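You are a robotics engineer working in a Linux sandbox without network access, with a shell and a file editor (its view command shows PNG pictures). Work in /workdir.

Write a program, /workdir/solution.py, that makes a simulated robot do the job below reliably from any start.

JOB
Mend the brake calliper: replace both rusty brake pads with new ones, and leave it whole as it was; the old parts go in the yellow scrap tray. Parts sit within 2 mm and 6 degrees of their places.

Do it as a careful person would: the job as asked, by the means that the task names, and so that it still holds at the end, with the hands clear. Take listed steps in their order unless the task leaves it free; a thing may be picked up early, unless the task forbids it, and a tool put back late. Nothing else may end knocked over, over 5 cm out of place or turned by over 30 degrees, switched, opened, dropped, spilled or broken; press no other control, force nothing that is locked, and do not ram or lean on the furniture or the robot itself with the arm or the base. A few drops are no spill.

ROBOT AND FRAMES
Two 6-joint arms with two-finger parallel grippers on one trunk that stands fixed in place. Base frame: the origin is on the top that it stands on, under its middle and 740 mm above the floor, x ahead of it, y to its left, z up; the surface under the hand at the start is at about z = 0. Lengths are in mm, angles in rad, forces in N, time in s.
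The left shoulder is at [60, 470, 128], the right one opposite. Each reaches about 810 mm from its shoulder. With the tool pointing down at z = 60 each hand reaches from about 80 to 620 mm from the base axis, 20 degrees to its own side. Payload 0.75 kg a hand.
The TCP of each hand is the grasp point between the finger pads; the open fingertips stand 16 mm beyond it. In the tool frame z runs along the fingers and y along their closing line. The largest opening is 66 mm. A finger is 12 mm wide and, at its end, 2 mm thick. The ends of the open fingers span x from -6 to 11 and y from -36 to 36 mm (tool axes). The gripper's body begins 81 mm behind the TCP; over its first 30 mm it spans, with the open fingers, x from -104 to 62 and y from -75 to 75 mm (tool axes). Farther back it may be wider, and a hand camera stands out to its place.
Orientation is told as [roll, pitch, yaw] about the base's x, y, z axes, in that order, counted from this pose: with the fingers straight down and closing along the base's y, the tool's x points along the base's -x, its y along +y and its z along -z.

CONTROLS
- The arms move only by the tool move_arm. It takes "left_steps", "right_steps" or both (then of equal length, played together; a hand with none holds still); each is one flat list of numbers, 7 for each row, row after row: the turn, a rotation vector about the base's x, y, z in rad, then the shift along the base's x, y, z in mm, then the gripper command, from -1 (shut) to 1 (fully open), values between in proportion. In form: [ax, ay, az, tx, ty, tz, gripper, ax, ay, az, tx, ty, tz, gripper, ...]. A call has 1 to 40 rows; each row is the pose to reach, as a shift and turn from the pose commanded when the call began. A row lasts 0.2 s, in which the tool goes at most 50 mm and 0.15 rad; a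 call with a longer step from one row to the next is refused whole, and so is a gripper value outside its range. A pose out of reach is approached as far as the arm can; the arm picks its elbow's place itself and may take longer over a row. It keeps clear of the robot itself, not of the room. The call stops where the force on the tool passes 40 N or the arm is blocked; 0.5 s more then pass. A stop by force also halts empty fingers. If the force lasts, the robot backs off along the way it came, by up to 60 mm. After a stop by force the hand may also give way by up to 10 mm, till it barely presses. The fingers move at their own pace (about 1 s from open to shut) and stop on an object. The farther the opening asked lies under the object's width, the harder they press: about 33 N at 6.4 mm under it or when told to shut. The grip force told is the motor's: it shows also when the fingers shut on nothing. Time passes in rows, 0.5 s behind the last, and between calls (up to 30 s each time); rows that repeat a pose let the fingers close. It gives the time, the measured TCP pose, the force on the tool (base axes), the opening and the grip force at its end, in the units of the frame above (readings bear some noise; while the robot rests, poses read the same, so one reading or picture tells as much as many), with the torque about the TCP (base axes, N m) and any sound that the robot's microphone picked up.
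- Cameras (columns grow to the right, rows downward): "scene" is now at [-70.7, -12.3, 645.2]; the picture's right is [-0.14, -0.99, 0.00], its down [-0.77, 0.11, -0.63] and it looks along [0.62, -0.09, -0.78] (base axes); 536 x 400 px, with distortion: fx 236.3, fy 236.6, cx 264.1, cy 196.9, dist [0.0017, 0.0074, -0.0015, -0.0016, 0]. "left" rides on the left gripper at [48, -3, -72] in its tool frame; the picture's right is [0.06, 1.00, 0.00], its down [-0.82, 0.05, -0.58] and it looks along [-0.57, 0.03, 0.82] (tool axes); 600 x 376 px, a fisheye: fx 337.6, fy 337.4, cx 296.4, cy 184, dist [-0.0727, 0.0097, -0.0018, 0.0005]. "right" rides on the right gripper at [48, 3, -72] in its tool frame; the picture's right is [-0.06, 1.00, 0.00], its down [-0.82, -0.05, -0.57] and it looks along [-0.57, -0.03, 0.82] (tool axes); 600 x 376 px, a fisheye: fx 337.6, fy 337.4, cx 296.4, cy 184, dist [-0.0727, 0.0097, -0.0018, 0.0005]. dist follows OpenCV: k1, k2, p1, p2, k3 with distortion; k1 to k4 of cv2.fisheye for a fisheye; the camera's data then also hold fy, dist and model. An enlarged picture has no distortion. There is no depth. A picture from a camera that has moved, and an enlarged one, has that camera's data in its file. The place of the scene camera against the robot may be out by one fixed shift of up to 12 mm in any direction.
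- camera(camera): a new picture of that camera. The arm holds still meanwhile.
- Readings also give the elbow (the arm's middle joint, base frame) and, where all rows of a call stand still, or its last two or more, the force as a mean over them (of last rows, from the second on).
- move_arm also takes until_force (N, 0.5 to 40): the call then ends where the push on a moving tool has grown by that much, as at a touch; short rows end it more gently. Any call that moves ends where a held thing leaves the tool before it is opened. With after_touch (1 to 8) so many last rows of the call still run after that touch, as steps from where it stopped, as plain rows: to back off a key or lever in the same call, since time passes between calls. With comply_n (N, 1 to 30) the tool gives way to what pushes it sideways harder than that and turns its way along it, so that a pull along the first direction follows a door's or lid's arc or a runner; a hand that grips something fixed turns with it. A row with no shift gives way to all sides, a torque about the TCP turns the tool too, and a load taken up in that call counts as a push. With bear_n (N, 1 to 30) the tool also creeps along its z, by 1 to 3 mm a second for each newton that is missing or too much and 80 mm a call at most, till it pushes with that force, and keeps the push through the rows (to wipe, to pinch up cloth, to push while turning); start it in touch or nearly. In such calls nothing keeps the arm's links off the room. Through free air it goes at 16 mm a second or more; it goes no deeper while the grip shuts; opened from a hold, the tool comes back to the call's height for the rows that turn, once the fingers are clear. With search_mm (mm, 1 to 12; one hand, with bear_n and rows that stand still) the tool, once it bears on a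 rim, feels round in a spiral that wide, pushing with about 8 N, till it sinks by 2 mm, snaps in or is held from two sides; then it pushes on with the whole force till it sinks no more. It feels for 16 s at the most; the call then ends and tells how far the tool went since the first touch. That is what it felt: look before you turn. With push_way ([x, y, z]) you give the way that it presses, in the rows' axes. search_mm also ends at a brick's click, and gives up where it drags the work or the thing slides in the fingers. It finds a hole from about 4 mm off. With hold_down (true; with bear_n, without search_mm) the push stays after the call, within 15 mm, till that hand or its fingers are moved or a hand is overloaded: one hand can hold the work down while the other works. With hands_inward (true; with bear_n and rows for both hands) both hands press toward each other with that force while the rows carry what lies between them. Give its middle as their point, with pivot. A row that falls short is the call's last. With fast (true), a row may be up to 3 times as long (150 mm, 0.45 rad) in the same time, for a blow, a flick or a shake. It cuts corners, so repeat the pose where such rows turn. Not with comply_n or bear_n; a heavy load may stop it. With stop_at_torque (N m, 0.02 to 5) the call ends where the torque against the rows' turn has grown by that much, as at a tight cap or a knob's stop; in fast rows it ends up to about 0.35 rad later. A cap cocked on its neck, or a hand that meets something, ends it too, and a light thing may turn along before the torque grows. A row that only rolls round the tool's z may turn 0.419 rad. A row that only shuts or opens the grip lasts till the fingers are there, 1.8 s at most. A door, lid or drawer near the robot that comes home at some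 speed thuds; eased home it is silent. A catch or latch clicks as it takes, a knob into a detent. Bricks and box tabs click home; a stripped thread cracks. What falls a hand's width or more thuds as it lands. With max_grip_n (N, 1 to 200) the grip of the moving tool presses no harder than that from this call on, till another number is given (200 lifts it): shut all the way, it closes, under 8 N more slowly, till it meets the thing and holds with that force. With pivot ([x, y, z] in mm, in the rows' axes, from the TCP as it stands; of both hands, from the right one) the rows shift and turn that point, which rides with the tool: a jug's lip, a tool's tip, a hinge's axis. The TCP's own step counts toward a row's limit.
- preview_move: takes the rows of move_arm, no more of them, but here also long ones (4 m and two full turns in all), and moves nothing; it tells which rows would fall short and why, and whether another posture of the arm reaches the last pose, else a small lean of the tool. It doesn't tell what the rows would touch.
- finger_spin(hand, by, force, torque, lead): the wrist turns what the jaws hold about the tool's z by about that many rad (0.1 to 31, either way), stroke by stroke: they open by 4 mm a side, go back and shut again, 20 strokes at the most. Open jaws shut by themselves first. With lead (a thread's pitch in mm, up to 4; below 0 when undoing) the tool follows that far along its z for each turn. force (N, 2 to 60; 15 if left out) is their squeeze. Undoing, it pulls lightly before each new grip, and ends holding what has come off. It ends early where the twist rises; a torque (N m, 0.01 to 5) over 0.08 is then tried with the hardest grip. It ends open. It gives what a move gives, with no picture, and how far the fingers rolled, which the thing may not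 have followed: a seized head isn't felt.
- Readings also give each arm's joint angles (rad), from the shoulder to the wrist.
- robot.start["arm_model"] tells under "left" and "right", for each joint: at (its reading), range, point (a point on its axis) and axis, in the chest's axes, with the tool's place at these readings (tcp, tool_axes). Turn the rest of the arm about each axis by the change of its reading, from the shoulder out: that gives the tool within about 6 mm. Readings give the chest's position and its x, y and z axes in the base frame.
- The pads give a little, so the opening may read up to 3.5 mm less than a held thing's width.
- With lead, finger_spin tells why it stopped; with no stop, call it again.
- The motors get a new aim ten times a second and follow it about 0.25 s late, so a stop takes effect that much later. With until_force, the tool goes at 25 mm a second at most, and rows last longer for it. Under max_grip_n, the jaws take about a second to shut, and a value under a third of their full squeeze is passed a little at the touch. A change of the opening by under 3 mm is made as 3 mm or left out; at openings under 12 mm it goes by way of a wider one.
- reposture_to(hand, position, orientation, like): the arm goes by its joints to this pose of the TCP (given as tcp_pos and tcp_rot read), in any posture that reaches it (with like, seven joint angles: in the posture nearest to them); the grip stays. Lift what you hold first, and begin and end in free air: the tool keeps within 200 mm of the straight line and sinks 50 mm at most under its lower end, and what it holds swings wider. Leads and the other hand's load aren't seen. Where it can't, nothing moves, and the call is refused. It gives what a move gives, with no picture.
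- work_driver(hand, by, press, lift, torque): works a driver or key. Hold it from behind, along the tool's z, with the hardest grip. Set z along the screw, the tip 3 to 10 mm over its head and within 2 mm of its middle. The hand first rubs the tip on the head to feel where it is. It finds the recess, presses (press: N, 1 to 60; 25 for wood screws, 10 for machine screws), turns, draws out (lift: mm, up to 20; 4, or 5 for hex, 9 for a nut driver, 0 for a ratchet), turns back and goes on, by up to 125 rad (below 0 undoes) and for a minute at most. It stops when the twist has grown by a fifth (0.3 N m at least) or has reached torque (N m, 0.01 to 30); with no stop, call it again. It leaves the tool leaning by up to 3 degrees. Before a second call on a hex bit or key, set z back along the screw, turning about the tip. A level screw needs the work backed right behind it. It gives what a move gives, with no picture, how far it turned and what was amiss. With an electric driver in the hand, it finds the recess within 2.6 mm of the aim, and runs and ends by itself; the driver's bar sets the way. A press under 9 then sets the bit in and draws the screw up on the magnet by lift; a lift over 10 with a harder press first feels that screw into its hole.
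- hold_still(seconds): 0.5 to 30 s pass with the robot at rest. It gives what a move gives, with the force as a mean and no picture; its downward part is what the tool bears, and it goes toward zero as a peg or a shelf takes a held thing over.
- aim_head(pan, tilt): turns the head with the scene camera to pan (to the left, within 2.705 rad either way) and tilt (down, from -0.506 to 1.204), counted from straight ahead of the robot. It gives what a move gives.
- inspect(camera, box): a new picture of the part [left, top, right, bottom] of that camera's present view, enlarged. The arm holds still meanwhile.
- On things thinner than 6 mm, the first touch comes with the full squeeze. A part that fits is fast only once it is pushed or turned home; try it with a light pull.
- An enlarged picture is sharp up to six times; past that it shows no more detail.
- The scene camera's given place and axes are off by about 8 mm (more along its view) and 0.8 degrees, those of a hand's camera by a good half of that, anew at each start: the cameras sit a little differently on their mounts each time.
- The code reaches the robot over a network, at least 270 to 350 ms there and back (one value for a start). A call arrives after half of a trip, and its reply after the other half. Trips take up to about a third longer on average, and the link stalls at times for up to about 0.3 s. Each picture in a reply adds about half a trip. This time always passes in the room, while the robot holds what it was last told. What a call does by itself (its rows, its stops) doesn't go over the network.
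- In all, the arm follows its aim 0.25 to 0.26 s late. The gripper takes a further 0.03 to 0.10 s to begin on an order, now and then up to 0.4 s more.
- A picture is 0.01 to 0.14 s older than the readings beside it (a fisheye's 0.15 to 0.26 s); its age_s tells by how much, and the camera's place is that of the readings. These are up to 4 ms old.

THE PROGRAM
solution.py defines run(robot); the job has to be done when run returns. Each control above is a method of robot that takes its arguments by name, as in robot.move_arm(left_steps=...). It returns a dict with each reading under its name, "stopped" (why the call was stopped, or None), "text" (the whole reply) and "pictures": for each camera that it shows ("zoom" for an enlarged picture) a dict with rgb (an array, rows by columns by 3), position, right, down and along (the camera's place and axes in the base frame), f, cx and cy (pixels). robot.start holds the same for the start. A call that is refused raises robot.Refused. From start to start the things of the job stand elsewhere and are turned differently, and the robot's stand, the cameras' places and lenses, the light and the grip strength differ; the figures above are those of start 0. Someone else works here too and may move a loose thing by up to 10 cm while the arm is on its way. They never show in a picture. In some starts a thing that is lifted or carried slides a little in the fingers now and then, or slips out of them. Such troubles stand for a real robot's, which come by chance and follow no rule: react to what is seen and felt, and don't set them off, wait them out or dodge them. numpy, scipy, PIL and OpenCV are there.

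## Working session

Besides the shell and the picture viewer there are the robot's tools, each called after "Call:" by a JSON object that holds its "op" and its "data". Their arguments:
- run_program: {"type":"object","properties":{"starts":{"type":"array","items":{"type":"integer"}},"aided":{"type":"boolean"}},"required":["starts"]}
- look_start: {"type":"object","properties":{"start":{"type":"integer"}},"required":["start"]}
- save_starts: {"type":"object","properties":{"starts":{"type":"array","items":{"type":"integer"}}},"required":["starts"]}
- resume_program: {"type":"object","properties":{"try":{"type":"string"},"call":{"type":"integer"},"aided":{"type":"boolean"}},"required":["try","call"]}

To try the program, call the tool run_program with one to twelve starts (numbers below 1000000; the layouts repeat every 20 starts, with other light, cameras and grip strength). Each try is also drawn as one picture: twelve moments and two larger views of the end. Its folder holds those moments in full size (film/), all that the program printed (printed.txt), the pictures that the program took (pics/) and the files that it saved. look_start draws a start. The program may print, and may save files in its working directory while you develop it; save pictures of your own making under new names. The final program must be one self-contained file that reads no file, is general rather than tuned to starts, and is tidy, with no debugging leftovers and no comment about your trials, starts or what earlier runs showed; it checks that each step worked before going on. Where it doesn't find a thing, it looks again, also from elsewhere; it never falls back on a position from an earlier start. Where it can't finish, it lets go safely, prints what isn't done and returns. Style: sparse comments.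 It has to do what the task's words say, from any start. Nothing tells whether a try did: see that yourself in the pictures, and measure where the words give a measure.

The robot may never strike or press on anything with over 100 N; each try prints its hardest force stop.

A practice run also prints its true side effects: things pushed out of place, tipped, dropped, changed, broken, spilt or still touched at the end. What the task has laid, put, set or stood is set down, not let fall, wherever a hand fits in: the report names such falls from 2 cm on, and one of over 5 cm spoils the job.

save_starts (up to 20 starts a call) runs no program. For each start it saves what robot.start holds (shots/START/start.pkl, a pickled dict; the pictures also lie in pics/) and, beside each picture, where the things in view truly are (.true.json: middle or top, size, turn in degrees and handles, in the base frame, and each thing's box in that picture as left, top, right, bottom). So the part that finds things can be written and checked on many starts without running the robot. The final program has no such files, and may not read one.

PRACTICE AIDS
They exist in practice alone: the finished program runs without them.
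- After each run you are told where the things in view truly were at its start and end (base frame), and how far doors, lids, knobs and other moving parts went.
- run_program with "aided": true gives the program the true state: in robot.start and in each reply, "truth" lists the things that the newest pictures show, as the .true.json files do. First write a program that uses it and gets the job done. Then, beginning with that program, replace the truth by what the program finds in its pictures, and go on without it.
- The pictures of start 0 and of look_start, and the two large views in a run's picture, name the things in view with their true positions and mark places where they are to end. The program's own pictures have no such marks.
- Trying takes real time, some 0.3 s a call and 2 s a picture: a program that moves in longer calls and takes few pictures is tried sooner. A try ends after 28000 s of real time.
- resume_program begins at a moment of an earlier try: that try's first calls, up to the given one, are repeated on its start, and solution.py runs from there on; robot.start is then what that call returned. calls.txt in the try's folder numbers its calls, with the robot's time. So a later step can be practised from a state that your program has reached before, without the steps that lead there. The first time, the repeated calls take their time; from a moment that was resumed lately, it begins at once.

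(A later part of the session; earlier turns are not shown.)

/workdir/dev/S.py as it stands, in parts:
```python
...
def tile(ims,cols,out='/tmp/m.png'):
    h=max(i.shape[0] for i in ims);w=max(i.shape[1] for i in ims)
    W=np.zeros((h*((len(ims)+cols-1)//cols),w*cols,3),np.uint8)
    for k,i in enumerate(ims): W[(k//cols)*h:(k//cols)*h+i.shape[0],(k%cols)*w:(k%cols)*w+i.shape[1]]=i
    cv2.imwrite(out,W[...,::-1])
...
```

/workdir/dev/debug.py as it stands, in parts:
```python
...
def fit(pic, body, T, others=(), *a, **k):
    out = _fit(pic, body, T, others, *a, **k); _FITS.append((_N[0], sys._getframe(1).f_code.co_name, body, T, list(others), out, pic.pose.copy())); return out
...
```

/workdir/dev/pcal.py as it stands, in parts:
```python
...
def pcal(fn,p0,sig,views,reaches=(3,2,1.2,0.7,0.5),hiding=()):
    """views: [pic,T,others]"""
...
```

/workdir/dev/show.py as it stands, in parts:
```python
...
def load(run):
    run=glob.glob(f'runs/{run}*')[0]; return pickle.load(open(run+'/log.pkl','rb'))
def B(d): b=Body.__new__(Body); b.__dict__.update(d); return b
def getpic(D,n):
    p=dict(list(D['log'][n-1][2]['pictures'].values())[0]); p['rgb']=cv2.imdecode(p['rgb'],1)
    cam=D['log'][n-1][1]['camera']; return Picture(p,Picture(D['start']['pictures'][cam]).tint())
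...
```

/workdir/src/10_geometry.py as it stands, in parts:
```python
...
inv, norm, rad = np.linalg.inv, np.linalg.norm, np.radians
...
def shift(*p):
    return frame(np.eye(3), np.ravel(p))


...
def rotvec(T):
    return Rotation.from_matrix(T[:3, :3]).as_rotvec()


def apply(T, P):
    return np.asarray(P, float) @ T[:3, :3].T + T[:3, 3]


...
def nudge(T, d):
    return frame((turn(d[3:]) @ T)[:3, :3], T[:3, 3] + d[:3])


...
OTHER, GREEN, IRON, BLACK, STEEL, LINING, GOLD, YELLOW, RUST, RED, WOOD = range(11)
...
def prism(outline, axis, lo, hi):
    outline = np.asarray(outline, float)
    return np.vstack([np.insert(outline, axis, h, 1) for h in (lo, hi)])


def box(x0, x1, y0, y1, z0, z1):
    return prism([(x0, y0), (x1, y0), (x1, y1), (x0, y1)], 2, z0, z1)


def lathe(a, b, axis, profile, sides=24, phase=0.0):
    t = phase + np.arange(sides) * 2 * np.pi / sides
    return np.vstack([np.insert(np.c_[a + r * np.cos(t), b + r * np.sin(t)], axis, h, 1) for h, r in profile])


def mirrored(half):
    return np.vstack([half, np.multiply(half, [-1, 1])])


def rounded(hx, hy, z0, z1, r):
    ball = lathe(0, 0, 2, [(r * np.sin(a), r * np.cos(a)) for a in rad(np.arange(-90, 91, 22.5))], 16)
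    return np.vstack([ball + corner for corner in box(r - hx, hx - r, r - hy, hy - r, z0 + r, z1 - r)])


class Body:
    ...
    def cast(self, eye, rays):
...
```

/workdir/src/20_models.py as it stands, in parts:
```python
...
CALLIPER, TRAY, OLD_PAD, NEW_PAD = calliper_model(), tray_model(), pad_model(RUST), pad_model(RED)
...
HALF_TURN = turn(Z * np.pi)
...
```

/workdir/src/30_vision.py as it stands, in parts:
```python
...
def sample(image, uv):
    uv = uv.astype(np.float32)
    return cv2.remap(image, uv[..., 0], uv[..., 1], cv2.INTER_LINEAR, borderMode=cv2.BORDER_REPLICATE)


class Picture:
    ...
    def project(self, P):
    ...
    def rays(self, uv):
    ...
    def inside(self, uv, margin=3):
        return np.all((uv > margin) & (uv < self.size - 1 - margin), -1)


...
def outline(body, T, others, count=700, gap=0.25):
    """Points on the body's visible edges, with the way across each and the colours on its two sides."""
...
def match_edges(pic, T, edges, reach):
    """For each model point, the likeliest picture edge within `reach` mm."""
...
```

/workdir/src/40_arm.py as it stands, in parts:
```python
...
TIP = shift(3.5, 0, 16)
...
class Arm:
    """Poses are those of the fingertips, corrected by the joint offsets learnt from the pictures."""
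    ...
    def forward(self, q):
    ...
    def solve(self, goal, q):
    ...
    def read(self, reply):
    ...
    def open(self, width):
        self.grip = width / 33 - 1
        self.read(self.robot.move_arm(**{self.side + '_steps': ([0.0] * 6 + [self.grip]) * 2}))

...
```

View /tmp/m.png

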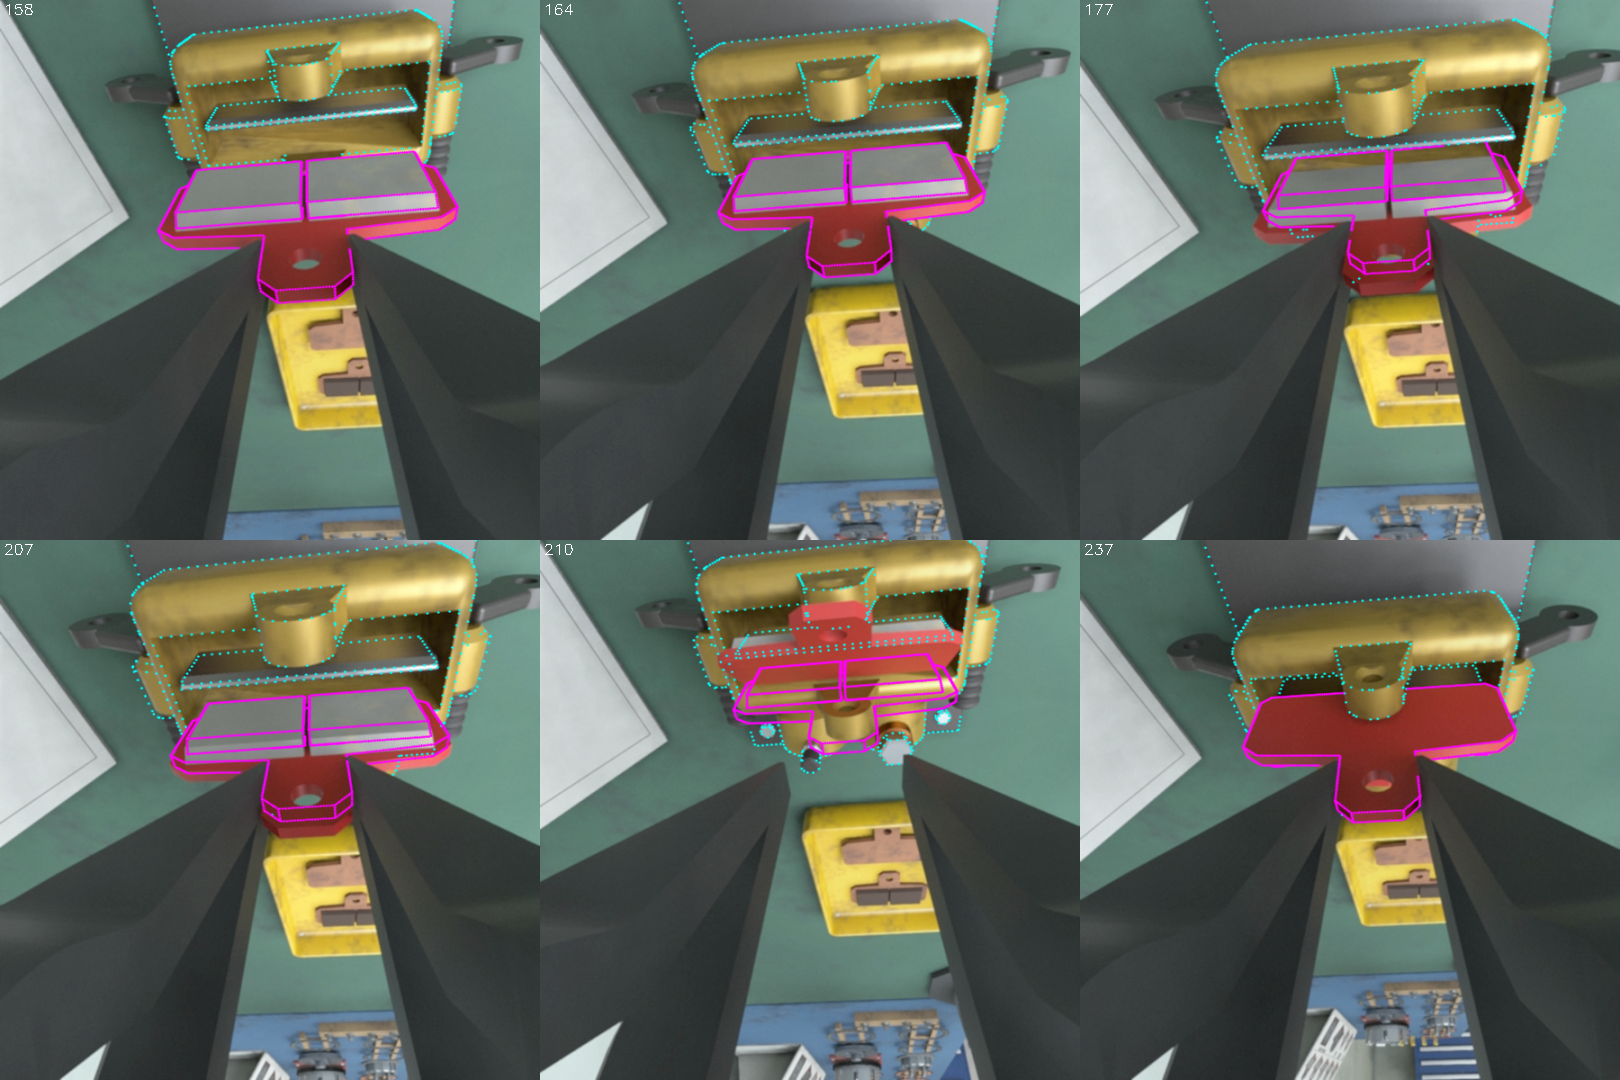

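```bash
cd /workdir && cat > dev/t1.py <<'E'
from show import *
D=load('009')
for n in (158,164,177,187,202,207):
    pic=getpic(D,n); fs=[f for f in D['fits'] if f[0]==n]; cal=max([f for f in fs if f[1]=='track'],key=lambda f:f[5][1])[5][0]; f=[f for f in fs if f[1]=='measure'][0]
    oth=[(B(o),U) for o,U in f[4]][-1:]
    best=max((fit(pic,NEW_PAD,f[3]@shift(0,0,dz),oth,(4,3,2,1,.5),(6,.1)) for dz in (0,4,8)),key=lambda f:f[1])
    T=inv(cal)@best[0]; print(n,round(best[1],2),T[:3,3],np.degrees(rotvec(T@HALF_TURN)))
ims=[]
for n in (158,117):
    pic=getpic(D,n); ims.append(cv2.resize((255*(pic.rgb/255.)**0.6).astype(np.uint8)[0:280,120:560],None,fx=2,fy=2,interpolation=cv2.INTER_CUBIC))
tile(ims,2)
E
python3 dev/t1.py
```

```text
158 0.74 [  1.36   7.83 100.63] [-0.29 -0.7  -0.6 ]
164 0.72 [-0.64 10.64 70.22] [-0.53 -0.03  0.19]
177 0.71 [-0.39 13.42 64.14] [3.06 0.17 0.3 ]
187 0.7 [-0.24 13.55 64.13] [ 3.46  0.14 -0.03]
202 0.7 [ 0.29 13.5  64.08] [5.35 0.19 0.02]
207 0.7 [ 0.39 13.63 64.01] [-0.08  0.08  0.02]
```

View /tmp/m.png

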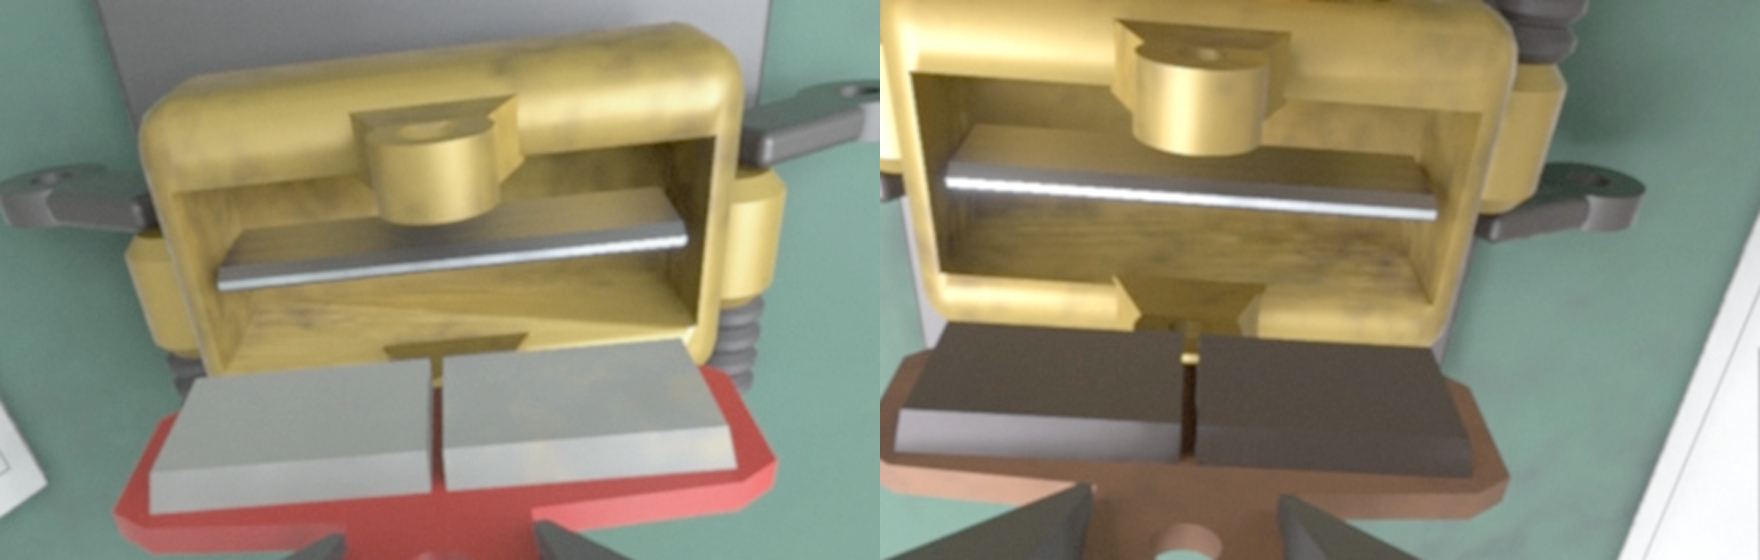

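```bash
cd /workdir && cat > dev/t2.py <<'E'
from show import *
class R: pass
D=load(sys.argv[1]); r=R(); r.start=D['start']
A={h:Arm(r,h) for h in ('left','right')}
for h,a in A.items():
    C=a.forward(a.q)[0]@inv(TIP); c=a.q.copy(); rows=[]; 
    for n,k,rep in D['log']:
        if n!='move_arm' or h+'_steps' not in k: continue
        q0=a.q.copy(); c0=c.copy(); a.read(rep); d=np.array(k[h+'_steps'][-7:-1]); C=nudge(C,np.roll(d,3))
        if rep['stopped']: C=a.forward(a.q)[0]@inv(TIP)
        c=a.solve(C@TIP,a.q); T,J=a.forward(a.q); tc=(T@inv(TIP))[:3,3]
        F=np.array(rep[h+'_wrist_force']);M=np.array(rep[h+'_moment'])*1e3+np.cross(tc-T[:3,3],F)
        rows.append(np.r_[c-a.q,-J.T@np.r_[F,M]/1e3,a.q-q0,c-c0,a.q])
    rows=np.array(rows); print(h,len(rows))
    small=np.abs(rows[1:,12:18]).max(1)<0.05
    for j in range(6):
        e=np.diff(rows[:,j])[small];t=np.diff(rows[:,6+j])[small]
        k=(e@t)/(e@e); k2=(t@t)/(e@t)
        big=np.abs(rows[:,12+j])>0.015; s=np.sign(rows[big,12+j])
        print(j,'kp',round(k,1),round(k2,1),'corr',np.corrcoef(e,t)[0,1].round(2),'lag +',(1e3*np.median(rows[big,j][s>0])).round(1),'-',(1e3*np.median(rows[big,j][s<0])).round(1),'tau +',np.median(rows[big,6+j][s>0]).round(2),'-',np.median(rows[big,6+j][s<0]).round(2))
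E
python3 dev/t2.py 009
cat > dev/t3.py <<'E'
from show import *
from pcal import pcal
D=load('009')
views=[]
for n in (82,99,101,117,158,164,177,207):
    pic=getpic(D,n); fs=[f for f in D['fits'] if f[0]==n]; f=max([f for f in fs if f[1]=='track'],key=lambda f:f[5][1])
    if n in (177,207,82): continue
    views.append([pic,f[5][0],[(B(o),U) for o,U in f[4]]])
src=open('src/20_models.py').read()
def fn(p):
    housing=rounded(p['hx'],p['hy'],30,p['top'],p['r'])
    S=[(box(-64,64,-74.1,74.1,0.3,7.6),IRON),(lathe(-18,40,2,[(69,7),(74,7)],6),STEEL),(lathe(18,42,2,[(68,4),(76,4)],12),IRON),(box(-p['dx'],p['dx'],-p['dy'],p['dy'],40,p['dz']),STEEL)]
    for s in (-1,1):
        side,end=housing.copy(),housing.copy()
        side[:,1]=s*np.maximum(s*side[:,1],p['my']); end[:,0]=s*np.maximum(s*end[:,0],p['mx'])
        S+=[(side,GOLD),(end,GOLD),(lathe(0,81,1,[(s*p['l0'],8.55),(s*p['l1'],8.55)]),GOLD),(prism(mirrored([(12,63),(8.5,81)]),1,s*(p['l0']+.05),s*(p['l1']-.05)),GOLD),
            (lathe(s*18,46,1,[(20,16.5),(47,16.5),(50,13.5)]),GOLD),(lathe(s*51.4,47.2,1,[(-4,5.8),(-2,7.8),(14.7,7.8),(16.7,5.8)]),GOLD)]
        S+=[(lathe(s*53,t*63,2,[(7.6,4.1),(11,4.1)],6),STEEL) for t in (-1,1)]
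    return S
for my in (13,14.5):
    P,Ts=pcal(fn,dict(hx=47.1,hy=26,top=64,r=6.8,dx=38.8,dy=.7,dz=64,my=my,mx=42,l0=13.4,l1=22.55),0.5,views,reaches=(1.5,1,.7))
E
python3 dev/t3.py
```

```text
left 47
0 kp 49.4 339.6 corr 0.4 lag + 16.3 - 20.4 tau + 0.26 - -0.12
1 kp 70.7 1628.3 corr 0.23 lag + 23.9 - 29.0 tau + 0.53 - 0.23
2 kp 182.8 398.2 corr 0.66 lag + 3.2 - -48.5 tau + 1.24 - -2.44
3 kp -1.6 -2322.4 corr 0.01 lag + -26.0 - -28.1 tau + -0.09 - -0.17
4 kp -96.4 -522.5 corr -0.42 lag + 48.9 - -21.7 tau + -1.32 - 0.31
5 kp 7.8 26.3 corr 0.52 lag + 8.7 - 18.9 tau + 0.08 - -0.09
right 158
0 kp 62.4 204.9 corr 0.55 lag + 10.8 - 1.9 tau + 0.16 - -0.22
1 kp 156.4 263.7 corr 0.77 lag + 17.8 - 1.3 tau + 0.64 - -0.17
2 kp 214.7 352.4 corr 0.78 lag + 1.9 - -9.5 tau + 1.1 - -1.88
3 kp 25.5 119.3 corr 0.46 lag + -12.3 - -13.8 tau + -0.28 - 0.15
4 kp 37.6 520.7 corr 0.27 lag + -9.9 - -12.6 tau + -0.24 - 0.14
5 kp 8.8 32.7 corr 0.51 lag + 17.7 - 10.9 tau + 0.05 - -0.05
{'hx': 47.08, 'hy': 25.86, 'top': 65.04, 'r': 6.86, 'dx': 39.06, 'dy': 0.71, 'dz': 65.03, 'my': 12.7, 'mx': 41.76, 'l0': 13.68, 'l1': 22.36} 0.28 1896
{'hx': 47.01, 'hy': 25.8, 'top': 65.29, 'r': 6.84, 'dx': 39.01, 'dy': 0.72, 'dz': 65.41, 'my': 14.48, 'mx': 41.7, 'l0': 13.92, 'l1': 22.25} 0.27 1828
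```

```bash
cd /workdir && cat > dev/t4.py <<'E'
from S import *
class R: pass
for st in (0,1,5):
    L=pickle.load(open(f'runs/007_start{st}/log.pkl','rb')); r=R(); r.start=L[0][1]; a=Arm(r,'right'); rows=[]
    for tag,rep,_ in L:
        if 'cmd' not in rep: continue
        a.read(rep);T,J=a.forward(a.q); tc=(T@inv(TIP))[:3,3]
        F=np.array(rep['right_wrist_force']);M=np.array(rep['right_moment'])*1e3+np.cross(tc-T[:3,3],F)
        rows.append(np.r_[rep['cmd']-a.q,-J.T@np.r_[F,M]/1e3])
    rows=np.array(rows)
    for nm,rr in (('stair',rows[:42]),('rand',rows[42:])):
        print(st,nm,[ (round(np.polyfit(rr[:,j],rr[:,6+j],1)[0]),round(np.corrcoef(rr[:,j],rr[:,6+j])[0,1],2).item(),round(rr[:,6+j].std(),2).item()) for j in range(6)])
D=pickle.load(open('runs/009_start0/log.pkl','rb'));r=R();r.start=D['start'];a=Arm(r,'right');C=None
for i,(n,k,rep) in enumerate(D['log']):
    if n!='move_arm' or 'right_steps' not in k: continue
    a.read(rep)
    if i+1 in (162,293): C=a.forward(a.q)[0]@inv(TIP)
    elif C is not None: C=nudge(C,np.roll(np.array(k['right_steps'][-7:-1]),3))
    if 162<=i+1<176 or 293<=i+1<320:
        c=a.solve(C@TIP,a.q); T,J=a.forward(a.q); tc=(T@inv(TIP))[:3,3]
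        F=np.array(rep['right_wrist_force']);M=np.array(rep['right_moment'])*1e3+np.cross(tc-T[:3,3],F)
        print(i+1,(c-a.q)*1e3,-J.T@np.r_[F,M]/1e3,F,rep['right_moment'],T[:3,3])
E
python3 dev/t4.py
```

```text
0 stair [(46, 0.76, 0.36), (100, 0.92, 0.96), (164, 0.77, 1.07), (63, 0.69, 0.22), (64, 0.5, 0.46), (15, 0.89, 0.09)]
0 rand [(42, 0.75, 0.35), (-16, -0.32, 0.52), (235, 0.92, 2.28), (-3, -0.05, 0.22), (-153, -0.49, 1.39), (12, 0.91, 0.09)]
1 stair [(41, 0.63, 0.31), (69, 0.82, 0.86), (142, 0.58, 1.06), (30, 0.48, 0.19), (66, 0.32, 0.69), (14, 0.85, 0.1)]
1 rand [(18, 0.21, 0.34), (-36, -0.71, 0.58), (239, 0.79, 2.59), (1, 0.01, 0.12), (-85, -0.34, 1.77), (10, 0.86, 0.1)]
5 stair [(33, 0.56, 0.24), (103, 0.91, 0.88), (94, 0.56, 0.94), (30, 0.57, 0.17), (73, 0.57, 0.43), (12, 0.75, 0.09)]
5 rand [(60, 0.73, 0.34), (-18, -0.42, 0.4), (252, 0.86, 2.1), (28, 0.36, 0.21), (-29, -0.12, 1.27), (11, 0.82, 0.09)]
162 [ 0.  0.  0. -0.  0.  0.] [ 0.51 -1.65 -1.71  0.32 -0.51  0.09] [ 0.4 -2.4 -3.6] [0.0, -0.03, 0.09] [238.16 -47.76 107.04]
163 [-2.36 -1.92  3.37  1.43 -4.33  0.24] [-0.2  -2.12 -1.98  0.06 -0.48  0.1 ] [-0.9 -1.6 -4.7] [0.03, -0.04, 0.1] [238.45 -47.44 108.54]
165 [-3.25 32.26 19.48 -5.47 -5.87 -7.57] [-0.19  5.65  4.07 -0.23  0.24 -0.08] [-0.2  0.9 13.1] [-0.37, 0.16, -0.06] [238.4  -44.42 102.13]
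166 [ -5.05  48.76  23.25 -10.68  -3.49  -0.  ] [ 0.07  7.68  4.61 -0.15 -0.03  0.08] [-0.7 -2.7 17. ] [-0.08, 0.17, 0.11] [238.34 -44.39 102.03]
167 [ -8.01  60.28  25.24 -14.18   3.26   0.84] [-0.5   9.17  5.18 -0.43 -0.29  0.08] [-2.4 -3.7 20.4] [-0.1, 0.25, 0.13] [238.13 -44.37  99.13]
168 [-10.81  64.36  27.02 -16.8    4.98   1.83] [-0.86  9.8   5.71 -0.64 -0.11 -0.06] [-3.3 -2.9 21.6] [-0.02, 0.17, -0.03] [237.98 -45.33  95.53]
169 [-13.55  67.99  29.19 -19.37   6.75   2.83] [-0.29 12.65  9.4  -0.48  1.04 -0.09] [ 0.3  2.7 28.4] [-0.4, 0.27, -0.06] [237.98 -45.43  95.53]
170 [-16.3   71.58  31.11 -21.97   8.83   3.85] [-1.31 12.1   8.05 -0.8   0.38  0.05] [-2.8  0.1 27.1] [-0.27, 0.29, 0.1] [237.98 -45.43  95.43]
171 [-19.03  73.86  35.18 -23.1    6.15   0.34] [-1.06 13.63 10.17 -0.9   1.19  0.03] [-0.8  3.5 30.4] [-0.25, 0.46, 0.1] [238.06 -45.9   95.34]
172 [-21.39  76.19  38.61 -25.01   2.55  -5.31] [-1.65 12.75  8.6  -1.27  0.66 -0.16] [-3.8  0.7 28. ] [0.04, 0.39, -0.09] [238.06 -46.    95.24]
173 [-24.33  79.5   40.64 -24.49   1.56 -10.1 ] [-0.83 15.25 10.67 -1.1   0.79 -0.22] [-1.6  1.5 34.3] [-0.31, 0.64, -0.12] [238.19 -46.2   95.24]
174 [-27.37  82.44  42.8  -23.35   0.82 -14.88] [-1.82 16.62 11.83 -1.39  0.91 -0.2 ] [-3.2  3.2 37.6] [-0.51, 0.6, -0.11] [238.19 -46.1   95.14]
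175 [-29.92  85.52  44.8  -23.16  -0.01 -16.94] [-1.7  15.39 10.31 -1.23  0.63 -0.24] [-4.2  0.6 34.2] [-0.22, 0.32, -0.19] [238.29 -46.2   95.14]
294 [-41.07 275.27  43.27 -45.   -49.57 151.41] [ 0.55 -0.74 -1.64 -0.21 -0.61  0.03] [ 0.2 -3.4 -1.8] [0.04, 0.09, 0.08] [ 233.95 -142.04   79.84]
295 [-39.07 278.66  43.85 -49.27 -53.3  147.73] [ 0.33 -0.61 -1.62 -0.32 -0.71 -0.1 ] [-1.1 -3.4 -1.4] [0.0, -0.06, -0.13] [ 233.21 -141.93   79.82]
298 [-34.77 276.9   38.61 -41.57 -43.98 145.31] [ 0.75 -0.52 -2.26 -0.22 -1.07  0.07] [-0.4 -6.  -0.9] [0.03, 0.04, 0.11] [ 233.71 -130.45   78.31]
301 [-35.03 270.08  35.58 -32.11 -35.   135.05] [ 1.08 -0.36 -1.94 -0.11 -1.22 -0.02] [ 0.2 -5.5 -0.2] [-0.11, -0.05, -0.1] [ 233.34 -119.96   78.03]
304 [-28.69 270.17  21.97 -20.85 -26.49 128.2 ] [ 1.24  0.13 -3.44 -0.38 -1.99  0.05] [ -1.6 -11.6   1.3] [0.08, 0.07, 0.12] [ 234.44 -115.37   76.79]
307 [-21.62 269.12   7.21 -13.95 -44.3  119.7 ] [ 1.35  0.93 -7.04 -0.96 -4.39  0.21] [ -7.3 -24.6   5.3] [-0.1, -0.07, 0.18] [ 236.52 -114.98   74.07]
310 [-23.8  257.33   3.14  11.88 -27.02 102.85] [ 1.55 -0.82 -4.72 -0.66 -2.73  0.1 ] [ -2.  -13.4   0. ] [-0.24, 0.04, -0.02] [ 238.18 -101.62   71.53]
313 [-19.66 252.28  -2.32  12.76 -37.96  93.27] [ 2.39 -0.69 -6.49 -0.92 -3.83 -0.01] [ -2.8 -19.9   0.6] [-0.04, 0.0, -0.04] [239.4  -97.82  69.79]
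316 [-16.73 243.78  -0.46  12.25 -37.29  97.58] [ 2.35 -0.4  -7.97 -1.13 -4.63  0.04] [ -5.  -25.7   1.4] [0.19, -0.12, 0.15] [240.18 -89.82  68.79]
319 [-39.64 255.96  13.02  18.98 -16.06  98.83] [ 0.37  0.7  -1.6  -0.25 -1.22 -0.03] [-2.1 -6.9  2.3] [0.08, -0.05, 0.01] [239.76 -89.92  68.67]
```

```bash
cd /workdir && cat > dev/t5.py <<'E'
from show import *
import collections
N='OTHER GREEN IRON BLACK STEEL LINING GOLD YELLOW RUST RED WOOD'.split()
st=collections.defaultdict(list); col=collections.defaultdict(list)
for run in sys.argv[1:]:
  D=load(run)
  for f in D['fits'][::2]:
    if f[5][1]<0.45 or f[1] not in('track','measure'): continue
    pic=getpic(D,f[0]); b=B(f[2]);T=f[5][0];oth=[(B(o),U) for o,U in f[4]]
    e=outline(b,T,oth); ins=pic.inside(pic.project(apply(T,e[0])))
    P,tg,n,q,px=match_edges(pic,T,e,0.5); r=np.abs(np.sum((pic.project(apply(T,P))-tg)*n,1)); ok=(r<0.5*px)&(q>0.25)
    main=N[b.solids[0][1]]+str(len(b.solids))
    for c,o,qq in zip(np.sort(e[3][ins],1),ok,q): st[(main,N[c[0]],N[c[1]])].append((o,qq>0.25))
    uv=np.random.rand(3000,2)*(pic.size-1); far,c,_=cast([(b,T)]+oth,pic.rays(uv)); own=far==cast([(b,T)],pic.rays(uv))[0]
    F=sample(pic.features,uv[None])[0]
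    for k in np.unique(c[own]):
        if k: col[(main,N[k])].append(F[own&(c==k)])
for k,v in sorted(st.items()):
    if len(v)>250: print(k,len(v),np.mean(v,0))
np.set_printoptions(precision=2)
for k,v in sorted(col.items()):
    v=np.vstack(v); print(k,len(v),np.percentile(v,[10,50,90],axis=0).T.ravel())
E
python3 dev/t5.py 009
```

```text
('IRON27', 'GOLD', 'GOLD') 3107 [0.56 0.65]
('IRON27', 'GOLD', 'RED') 454 [0.63 0.74]
('IRON27', 'IRON', 'GOLD') 2868 [0.59 0.65]
('IRON27', 'IRON', 'IRON') 627 [0.62 0.89]
('IRON27', 'IRON', 'STEEL') 486 [0.51 0.78]
('IRON27', 'OTHER', 'GOLD') 1332 [0.62 0.76]
('IRON27', 'OTHER', 'IRON') 1878 [0.76 0.9 ]
('IRON27', 'OTHER', 'STEEL') 775 [0.25 0.29]
('IRON27', 'STEEL', 'GOLD') 565 [0.26 0.35]
('IRON27', 'STEEL', 'STEEL') 740 [0.68 0.77]
('RED5', 'BLACK', 'RED') 486 [0.08 0.09]
('RED5', 'GOLD', 'RED') 266 [0.59 0.65]
('RED5', 'LINING', 'GOLD') 337 [0.96 0.98]
('RED5', 'LINING', 'LINING') 1342 [0.81 0.81]
('RED5', 'LINING', 'RED') 2937 [0.44 0.56]
('RED5', 'OTHER', 'LINING') 558 [0.82 0.83]
('RED5', 'OTHER', 'RED') 3228 [0.99 1.  ]
('RED5', 'RED', 'RED') 3193 [0.9  0.93]
('RED5', 'RED', 'WOOD') 703 [0.95 0.97]
('RUST5', 'GOLD', 'RUST') 972 [0.66 0.69]
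('RUST5', 'LINING', 'LINING') 359 [0.91 0.91]
('RUST5', 'LINING', 'RUST') 975 [0.27 0.5 ]
('RUST5', 'OTHER', 'RUST') 312 [0.81 0.83]
('RUST5', 'RUST', 'RUST') 1515 [0.89 0.91]
('STEEL2', 'STEEL', 'GOLD') 1170 [0.82 0.86]
('STEEL2', 'STEEL', 'STEEL') 537 [0.84 0.89]
('WOOD3', 'OTHER', 'WOOD') 2954 [0.81 0.95]
('WOOD3', 'WOOD', 'WOOD') 3393 [0.58 0.82]
('YELLOW5', 'OTHER', 'YELLOW') 952 [0.76 0.84]
('YELLOW5', 'YELLOW', 'YELLOW') 945 [0.27 0.44]
('IRON27', 'GOLD') 9631 [0.15 0.22 0.29 0.41 0.69 0.82 3.94 4.49 5.1 ]
('IRON27', 'IRON') 10868 [-0.08  0.04  0.06 -0.    0.03  0.12  3.86  4.34  4.81]
('IRON27', 'STEEL') 1343 [-0.    0.07  0.26  0.01  0.09  0.72  3.66  4.4   5.52]
('RED5', 'LINING') 1430 [0.02 0.04 0.09 0.03 0.07 0.11 4.51 4.76 5.23]
('RED5', 'RED') 4189 [0.76 1.08 1.21 0.04 0.14 0.21 3.84 4.14 4.7 ]
('RUST5', 'LINING') 106 [ 0.05  0.11  0.21 -0.01  0.05  0.14  3.69  4.36  4.9 ]
('RUST5', 'RUST') 731 [0.32 0.37 0.42 0.23 0.32 0.37 3.73 4.12 4.64]
('STEEL2', 'STEEL') 2854 [-0.19 -0.02  0.05  0.03  0.06  0.16  3.88  4.69  5.4 ]
('WOOD3', 'WOOD') 5962 [0.15 0.18 0.21 0.21 0.25 0.32 4.19 4.88 5.2 ]
('YELLOW5', 'YELLOW') 4923 [0.01 0.17 0.32 0.18 0.57 1.64 4.34 5.2  5.51]
```

```bash
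cd /workdir && wc -l src/* dev/* && cat src/10_geometry.py src/20_models.py
```

```text
   132 src/10_geometry.py
    63 src/20_models.py
   215 src/30_vision.py
   150 src/40_arm.py
   134 src/50_bench.py
   194 src/60_job.py
    22 dev/S.py
    55 dev/ba.py
     5 dev/build.py
     6 dev/cal0.pkl
     5 dev/cal1.pkl
     2 dev/cal2.pkl
    72 dev/calib.py
    18 dev/calib1.py
    42 dev/calib2.py
    23 dev/colstat.py
    55 dev/debug.py
   101 dev/geo.py
    24 dev/kin.py
    32 dev/lib0.py
    46 dev/model.py
    13 dev/mont.py
    23 dev/pcal.py
     3 dev/poses_c.pkl
    22 dev/show.py
    17 dev/sysid.py
    12 dev/sysid2.py
    11 dev/t1.py
    20 dev/t2.py
    21 dev/t3.py
    22 dev/t4.py
    22 dev/t5.py
   182 dev/t_cal.pkl
    28 dev/t_cal.py
    25 dev/t_err.py
     7 dev/t_find.py
    15 dev/t_finger.py
     7 dev/t_finger2.py
    60 dev/t_finger3.py
    11 dev/t_lay.py
    13 dev/t_play.py
    17 dev/t_rest.py
    14 dev/t_spot.py
  1961 total
"""Replace the two pads of a brake calliper.

Every part is found by fitting a 3D model to the camera pictures, and the hands are steered by those fits.
Frames are 4x4 matrices, lengths are in mm.
"""
import cv2
import numpy as np
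from scipy.spatial import ConvexHull
from scipy.spatial.transform import Rotation

inv, norm, rad = np.linalg.inv, np.linalg.norm, np.radians
X, Y, Z = np.eye(3)


# ---------------------------------------------------------------- frames

def frame(R, p=(0, 0, 0)):
    T = np.eye(4)
    T[:3, :3], T[:3, 3] = R, p
    return T


def shift(*p):
    return frame(np.eye(3), np.ravel(p))


def turn(v):
    return frame(Rotation.from_rotvec(v).as_matrix())


def rotvec(T):
    return Rotation.from_matrix(T[:3, :3]).as_rotvec()


def apply(T, P):
    return np.asarray(P, float) @ T[:3, :3].T + T[:3, 3]


def unit(v):
    return v / np.maximum(norm(v, axis=-1, keepdims=True), 1e-12)


def offset(A, B):
    """Shift and turn, in the common frame, that take A to B."""
    return np.r_[B[:3, 3] - A[:3, 3], rotvec(B @ inv(A))]


def nudge(T, d):
    return frame((turn(d[3:]) @ T)[:3, :3], T[:3, 3] + d[:3])


def heading(T):
    return np.arctan2(T[1, 0], T[0, 0])


# ---------------------------------------------------------------- models

OTHER, GREEN, IRON, BLACK, STEEL, LINING, GOLD, YELLOW, RUST, RED, WOOD = range(11)
# Mean and spread of log(r/g), log(g/b) and log brightness.
COLOURS = np.array([
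    [0, 0, 0, 1, 1, 1],
    [-0.28, 0.13, 4.5, 0.09, 0.09, 0.7],
    [0.03, 0.02, 4.3, 0.07, 0.08, 0.55],
    [0.01, 0.02, 3.8, 0.07, 0.08, 0.35],
    [0.00, 0.03, 5.1, 0.09, 0.11, 0.6],
    [0.04, 0.05, 4.6, 0.07, 0.09, 0.7],
    [0.21, 0.70, 4.5, 0.09, 0.22, 0.8],
    [0.20, 1.05, 4.8, 0.10, 0.35, 0.6],
    [0.36, 0.24, 4.3, 0.08, 0.09, 0.7],
    [0.95, 0.12, 4.3, 0.32, 0.17, 0.8],
    [0.18, 0.26, 4.9, 0.06, 0.08, 0.6]], np.float32)


def prism(outline, axis, lo, hi):
    outline = np.asarray(outline, float)
    return np.vstack([np.insert(outline, axis, h, 1) for h in (lo, hi)])


def box(x0, x1, y0, y1, z0, z1):
    return prism([(x0, y0), (x1, y0), (x1, y1), (x0, y1)], 2, z0, z1)


def lathe(a, b, axis, profile, sides=24, phase=0.0):
    t = phase + np.arange(sides) * 2 * np.pi / sides
    return np.vstack([np.insert(np.c_[a + r * np.cos(t), b + r * np.sin(t)], axis, h, 1) for h, r in profile])


def mirrored(half):
    return np.vstack([half, np.multiply(half, [-1, 1])])


def rounded(hx, hy, z0, z1, r):
    ball = lathe(0, 0, 2, [(r * np.sin(a), r * np.cos(a)) for a in rad(np.arange(-90, 91, 22.5))], 16)
    return np.vstack([ball + corner for corner in box(r - hx, hx - r, r - hy, hy - r, z0 + r, z1 - r)])


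class Body:
    """A union of convex solids, each (points, colour); those in `hiding` only hide what lies behind them."""

    def __init__(self, solids, hiding=()):
        self.shape, self.solids, edges = solids, [], []
        for k, (points, colour) in enumerate([*solids, *hiding]):
            hull = ConvexHull(points)
            planes = hull.equations[np.unique(hull.equations.round(4), axis=0, return_index=True)[1]]
            middle = (points.max(0) + points.min(0)) / 2
            self.solids.append((planes, colour, middle, norm(points - middle, axis=1).max()))
            for face, (corners, beside) in enumerate(zip(hull.simplices, hull.neighbors)):
                for c, other in enumerate(beside):
                    n1, n2 = hull.equations[face, :3], hull.equations[other, :3]
                    if k < len(solids) and other > face and n1 @ n2 < 0.99999:
                        edges.append(np.r_[points[np.delete(corners, c)].ravel(), n1, n2])
        self.edges = np.array(edges)
        points = np.vstack([points for points, _ in solids])
        self.corners = box(*np.c_[points.min(0), points.max(0)].ravel())
        self.middle = self.corners.mean(0)

    def cast(self, eye, rays):
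        far, colours, normals = np.full(len(rays), np.inf), np.zeros(len(rays), int), np.zeros((len(rays), 3))
        for planes, colour, middle, radius in self.solids:
            v = middle - eye
            near = np.flatnonzero(v @ v - (rays @ v) ** 2 < radius ** 2)
            slope = rays[near] @ planes[:, :3].T
            slope[np.abs(slope) < 1e-9] = 1e-9
            t = -(planes[:, :3] @ eye + planes[:, 3]) / slope
            entry = np.where(slope < 0, t, -np.inf)
            t_in, t_out = entry.max(1), np.where(slope > 0, t, np.inf).min(1)
            hit = (t_in < t_out) & (t_in > 0) & (t_in < far[near])
            k = near[hit]
            far[k], colours[k], normals[k] = t_in[hit], colour, planes[entry[hit].argmax(1), :3]
        return far, colours, normals


def calliper_model():
    """Origin under the middle of the base plate; the pin enters along +y."""
    housing = rounded(47.1, 26, 30, 64, 6.8)
    solids = [(box(-64, 64, -74.1, 74.1, 0.3, 7.6), IRON),
              (lathe(-18, 40, 2, [(69, 7), (74, 7)], 6), STEEL),
              (lathe(18, 42, 2, [(68, 4), (76, 4)], 12), IRON),
              (box(-38.8, 38.8, -0.7, 0.7, 40, 64), STEEL)]
    hiding = [(lathe(-18, 40, 2, [(60, 8), (69, 8)]), OTHER), (box(-44, 44, -20, 20, 38, 40), OTHER),
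              (box(-25, 25, -18, 18, 7, 31), IRON)]
    for s in (-1, 1):
        side, end = housing.copy(), housing.copy()
        side[:, 1] = s * np.maximum(s * side[:, 1], 14.5)
        end[:, 0] = s * np.maximum(s * end[:, 0], 42)
        solids += [(side, GOLD), (end, GOLD),
                   (lathe(0, 81, 1, [(s * 13.4, 8.55), (s * 22.55, 8.55)]), GOLD),
                   (prism(mirrored([(12, 63), (8.5, 81)]), 1, s * 13.45, s * 22.5), GOLD),
                   (lathe(s * 18, 46, 1, [(20, 16.5), (47, 16.5), (50, 13.5)]), GOLD),
                   (lathe(s * 51.4, 47.2, 1, [(-4, 5.8), (-2, 7.8), (14.7, 7.8), (16.7, 5.8)]), GOLD)]
        solids += [(lathe(s * 53, t * 63, 2, [(7.6, 4.1), (11, 4.1)], 6), STEEL) for t in (-1, 1)]
        hiding += [(prism([(s * 44, 36), (s * 44, 54), (s * 84, 40), (s * 84, 16), (s * 70, 16)], 1, -11, -4), IRON),
                   (lathe(s * 51.4, 47.2, 1, [(16, 7), (37, 7)], 12), IRON)]
    return Body(solids, hiding)


def pad_model(colour):
    """Origin in the middle of the back's lower edge; the lining faces +y and the ear points along z."""
    solids = [(prism(mirrored([(35, 0), (38, 3), (38, 25), (33, 29), (10, 31)]), 1, 0, 3.6), colour),
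              (prism(mirrored([(10, 25), (10, 47), (6, 51)]), 1, 0, 3.6), colour)]
    solids += [(prism([(s * 0.8, 3.6), (s * 33.3, 3.6), (s * 32, 8.2), (s * 0.8, 8.2)], 2, 1, 24.8), LINING)
               for s in (-1, 1)]
    return Body(solids, [(lathe(0, 41, 1, [(-0.02, 3.75), (3.62, 3.75)], 12), OTHER)])


def finger_model(opening):
    """Tool axes, with the origin midway between the fingertips."""
    def part(side, near, far):
        return np.vstack([box(-4.92 - 0.366 * s, 4.92 + 0.2 * s, side * (opening / 2 - 0.14 + 0.102 * s),
                              side * (opening / 2 + 1.56 + 0.443 * min(s, 55)), -s, -s) for s in (near, far)])
    return Body([(part(s, 0, 30), BLACK) for s in (-1, 1)], [(part(s, 29, 70), BLACK) for s in (-1, 1)])


def tray_model():
    def wall(axis, side, half, across):
        profile = [(half - 7, 0), (half - 4, 0), (half, 28), (half - 3, 28)]
        return prism(np.multiply(profile, [side, 1]), axis, -across, across)
    return Body([(box(-60, 60, -80, 80, 0, 4), YELLOW)] + [(wall(1, s, 65, 80), YELLOW) for s in (-1, 1)]
                + [(wall(0, s, 85, 60), YELLOW) for s in (-1, 1)])


CALLIPER, TRAY, OLD_PAD, NEW_PAD = calliper_model(), tray_model(), pad_model(RUST), pad_model(RED)
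# The pin's origin is under its head, and it points along +y.
PIN = Body([(lathe(0, 0, 1, [(-16, 6.95), (0, 6.95)], 6, np.pi / 2), STEEL),
            (lathe(0, 0, 1, [(0, 2.5), (43, 2.5), (47, 1)], 12), STEEL)])
STAND = Body([(box(-26, 26, -40, 40, 0, 6), WOOD)]
             + [(box(-26, 26, y0, y1, 6, 19.7), WOOD) for y0, y1 in ((-40, -30), (-20, 20), (30, 40))])
REST = Body([(box(-20, 20, -26, 26, 0, 4), WOOD), (box(-20, 20, -24, -16, 4, 9.5), WOOD),
             (box(-20, 20, 12, 20, 4, 14), WOOD)])

HALF_TURN = turn(Z * np.pi)
PIN_SEAT = shift(0, -22.5, 81)
PIN_ON_REST = shift(0, -12, 16.4)
PAD_SEATS = [T @ shift(0, -10.6, 40) @ turn(X * -0.02) for T in (np.eye(4), HALF_TURN)]
STAND_SLOTS = [T @ shift(0, -29.25, 6.3) @ turn(X * -0.05) for T in (np.eye(4), HALF_TURN)]
```

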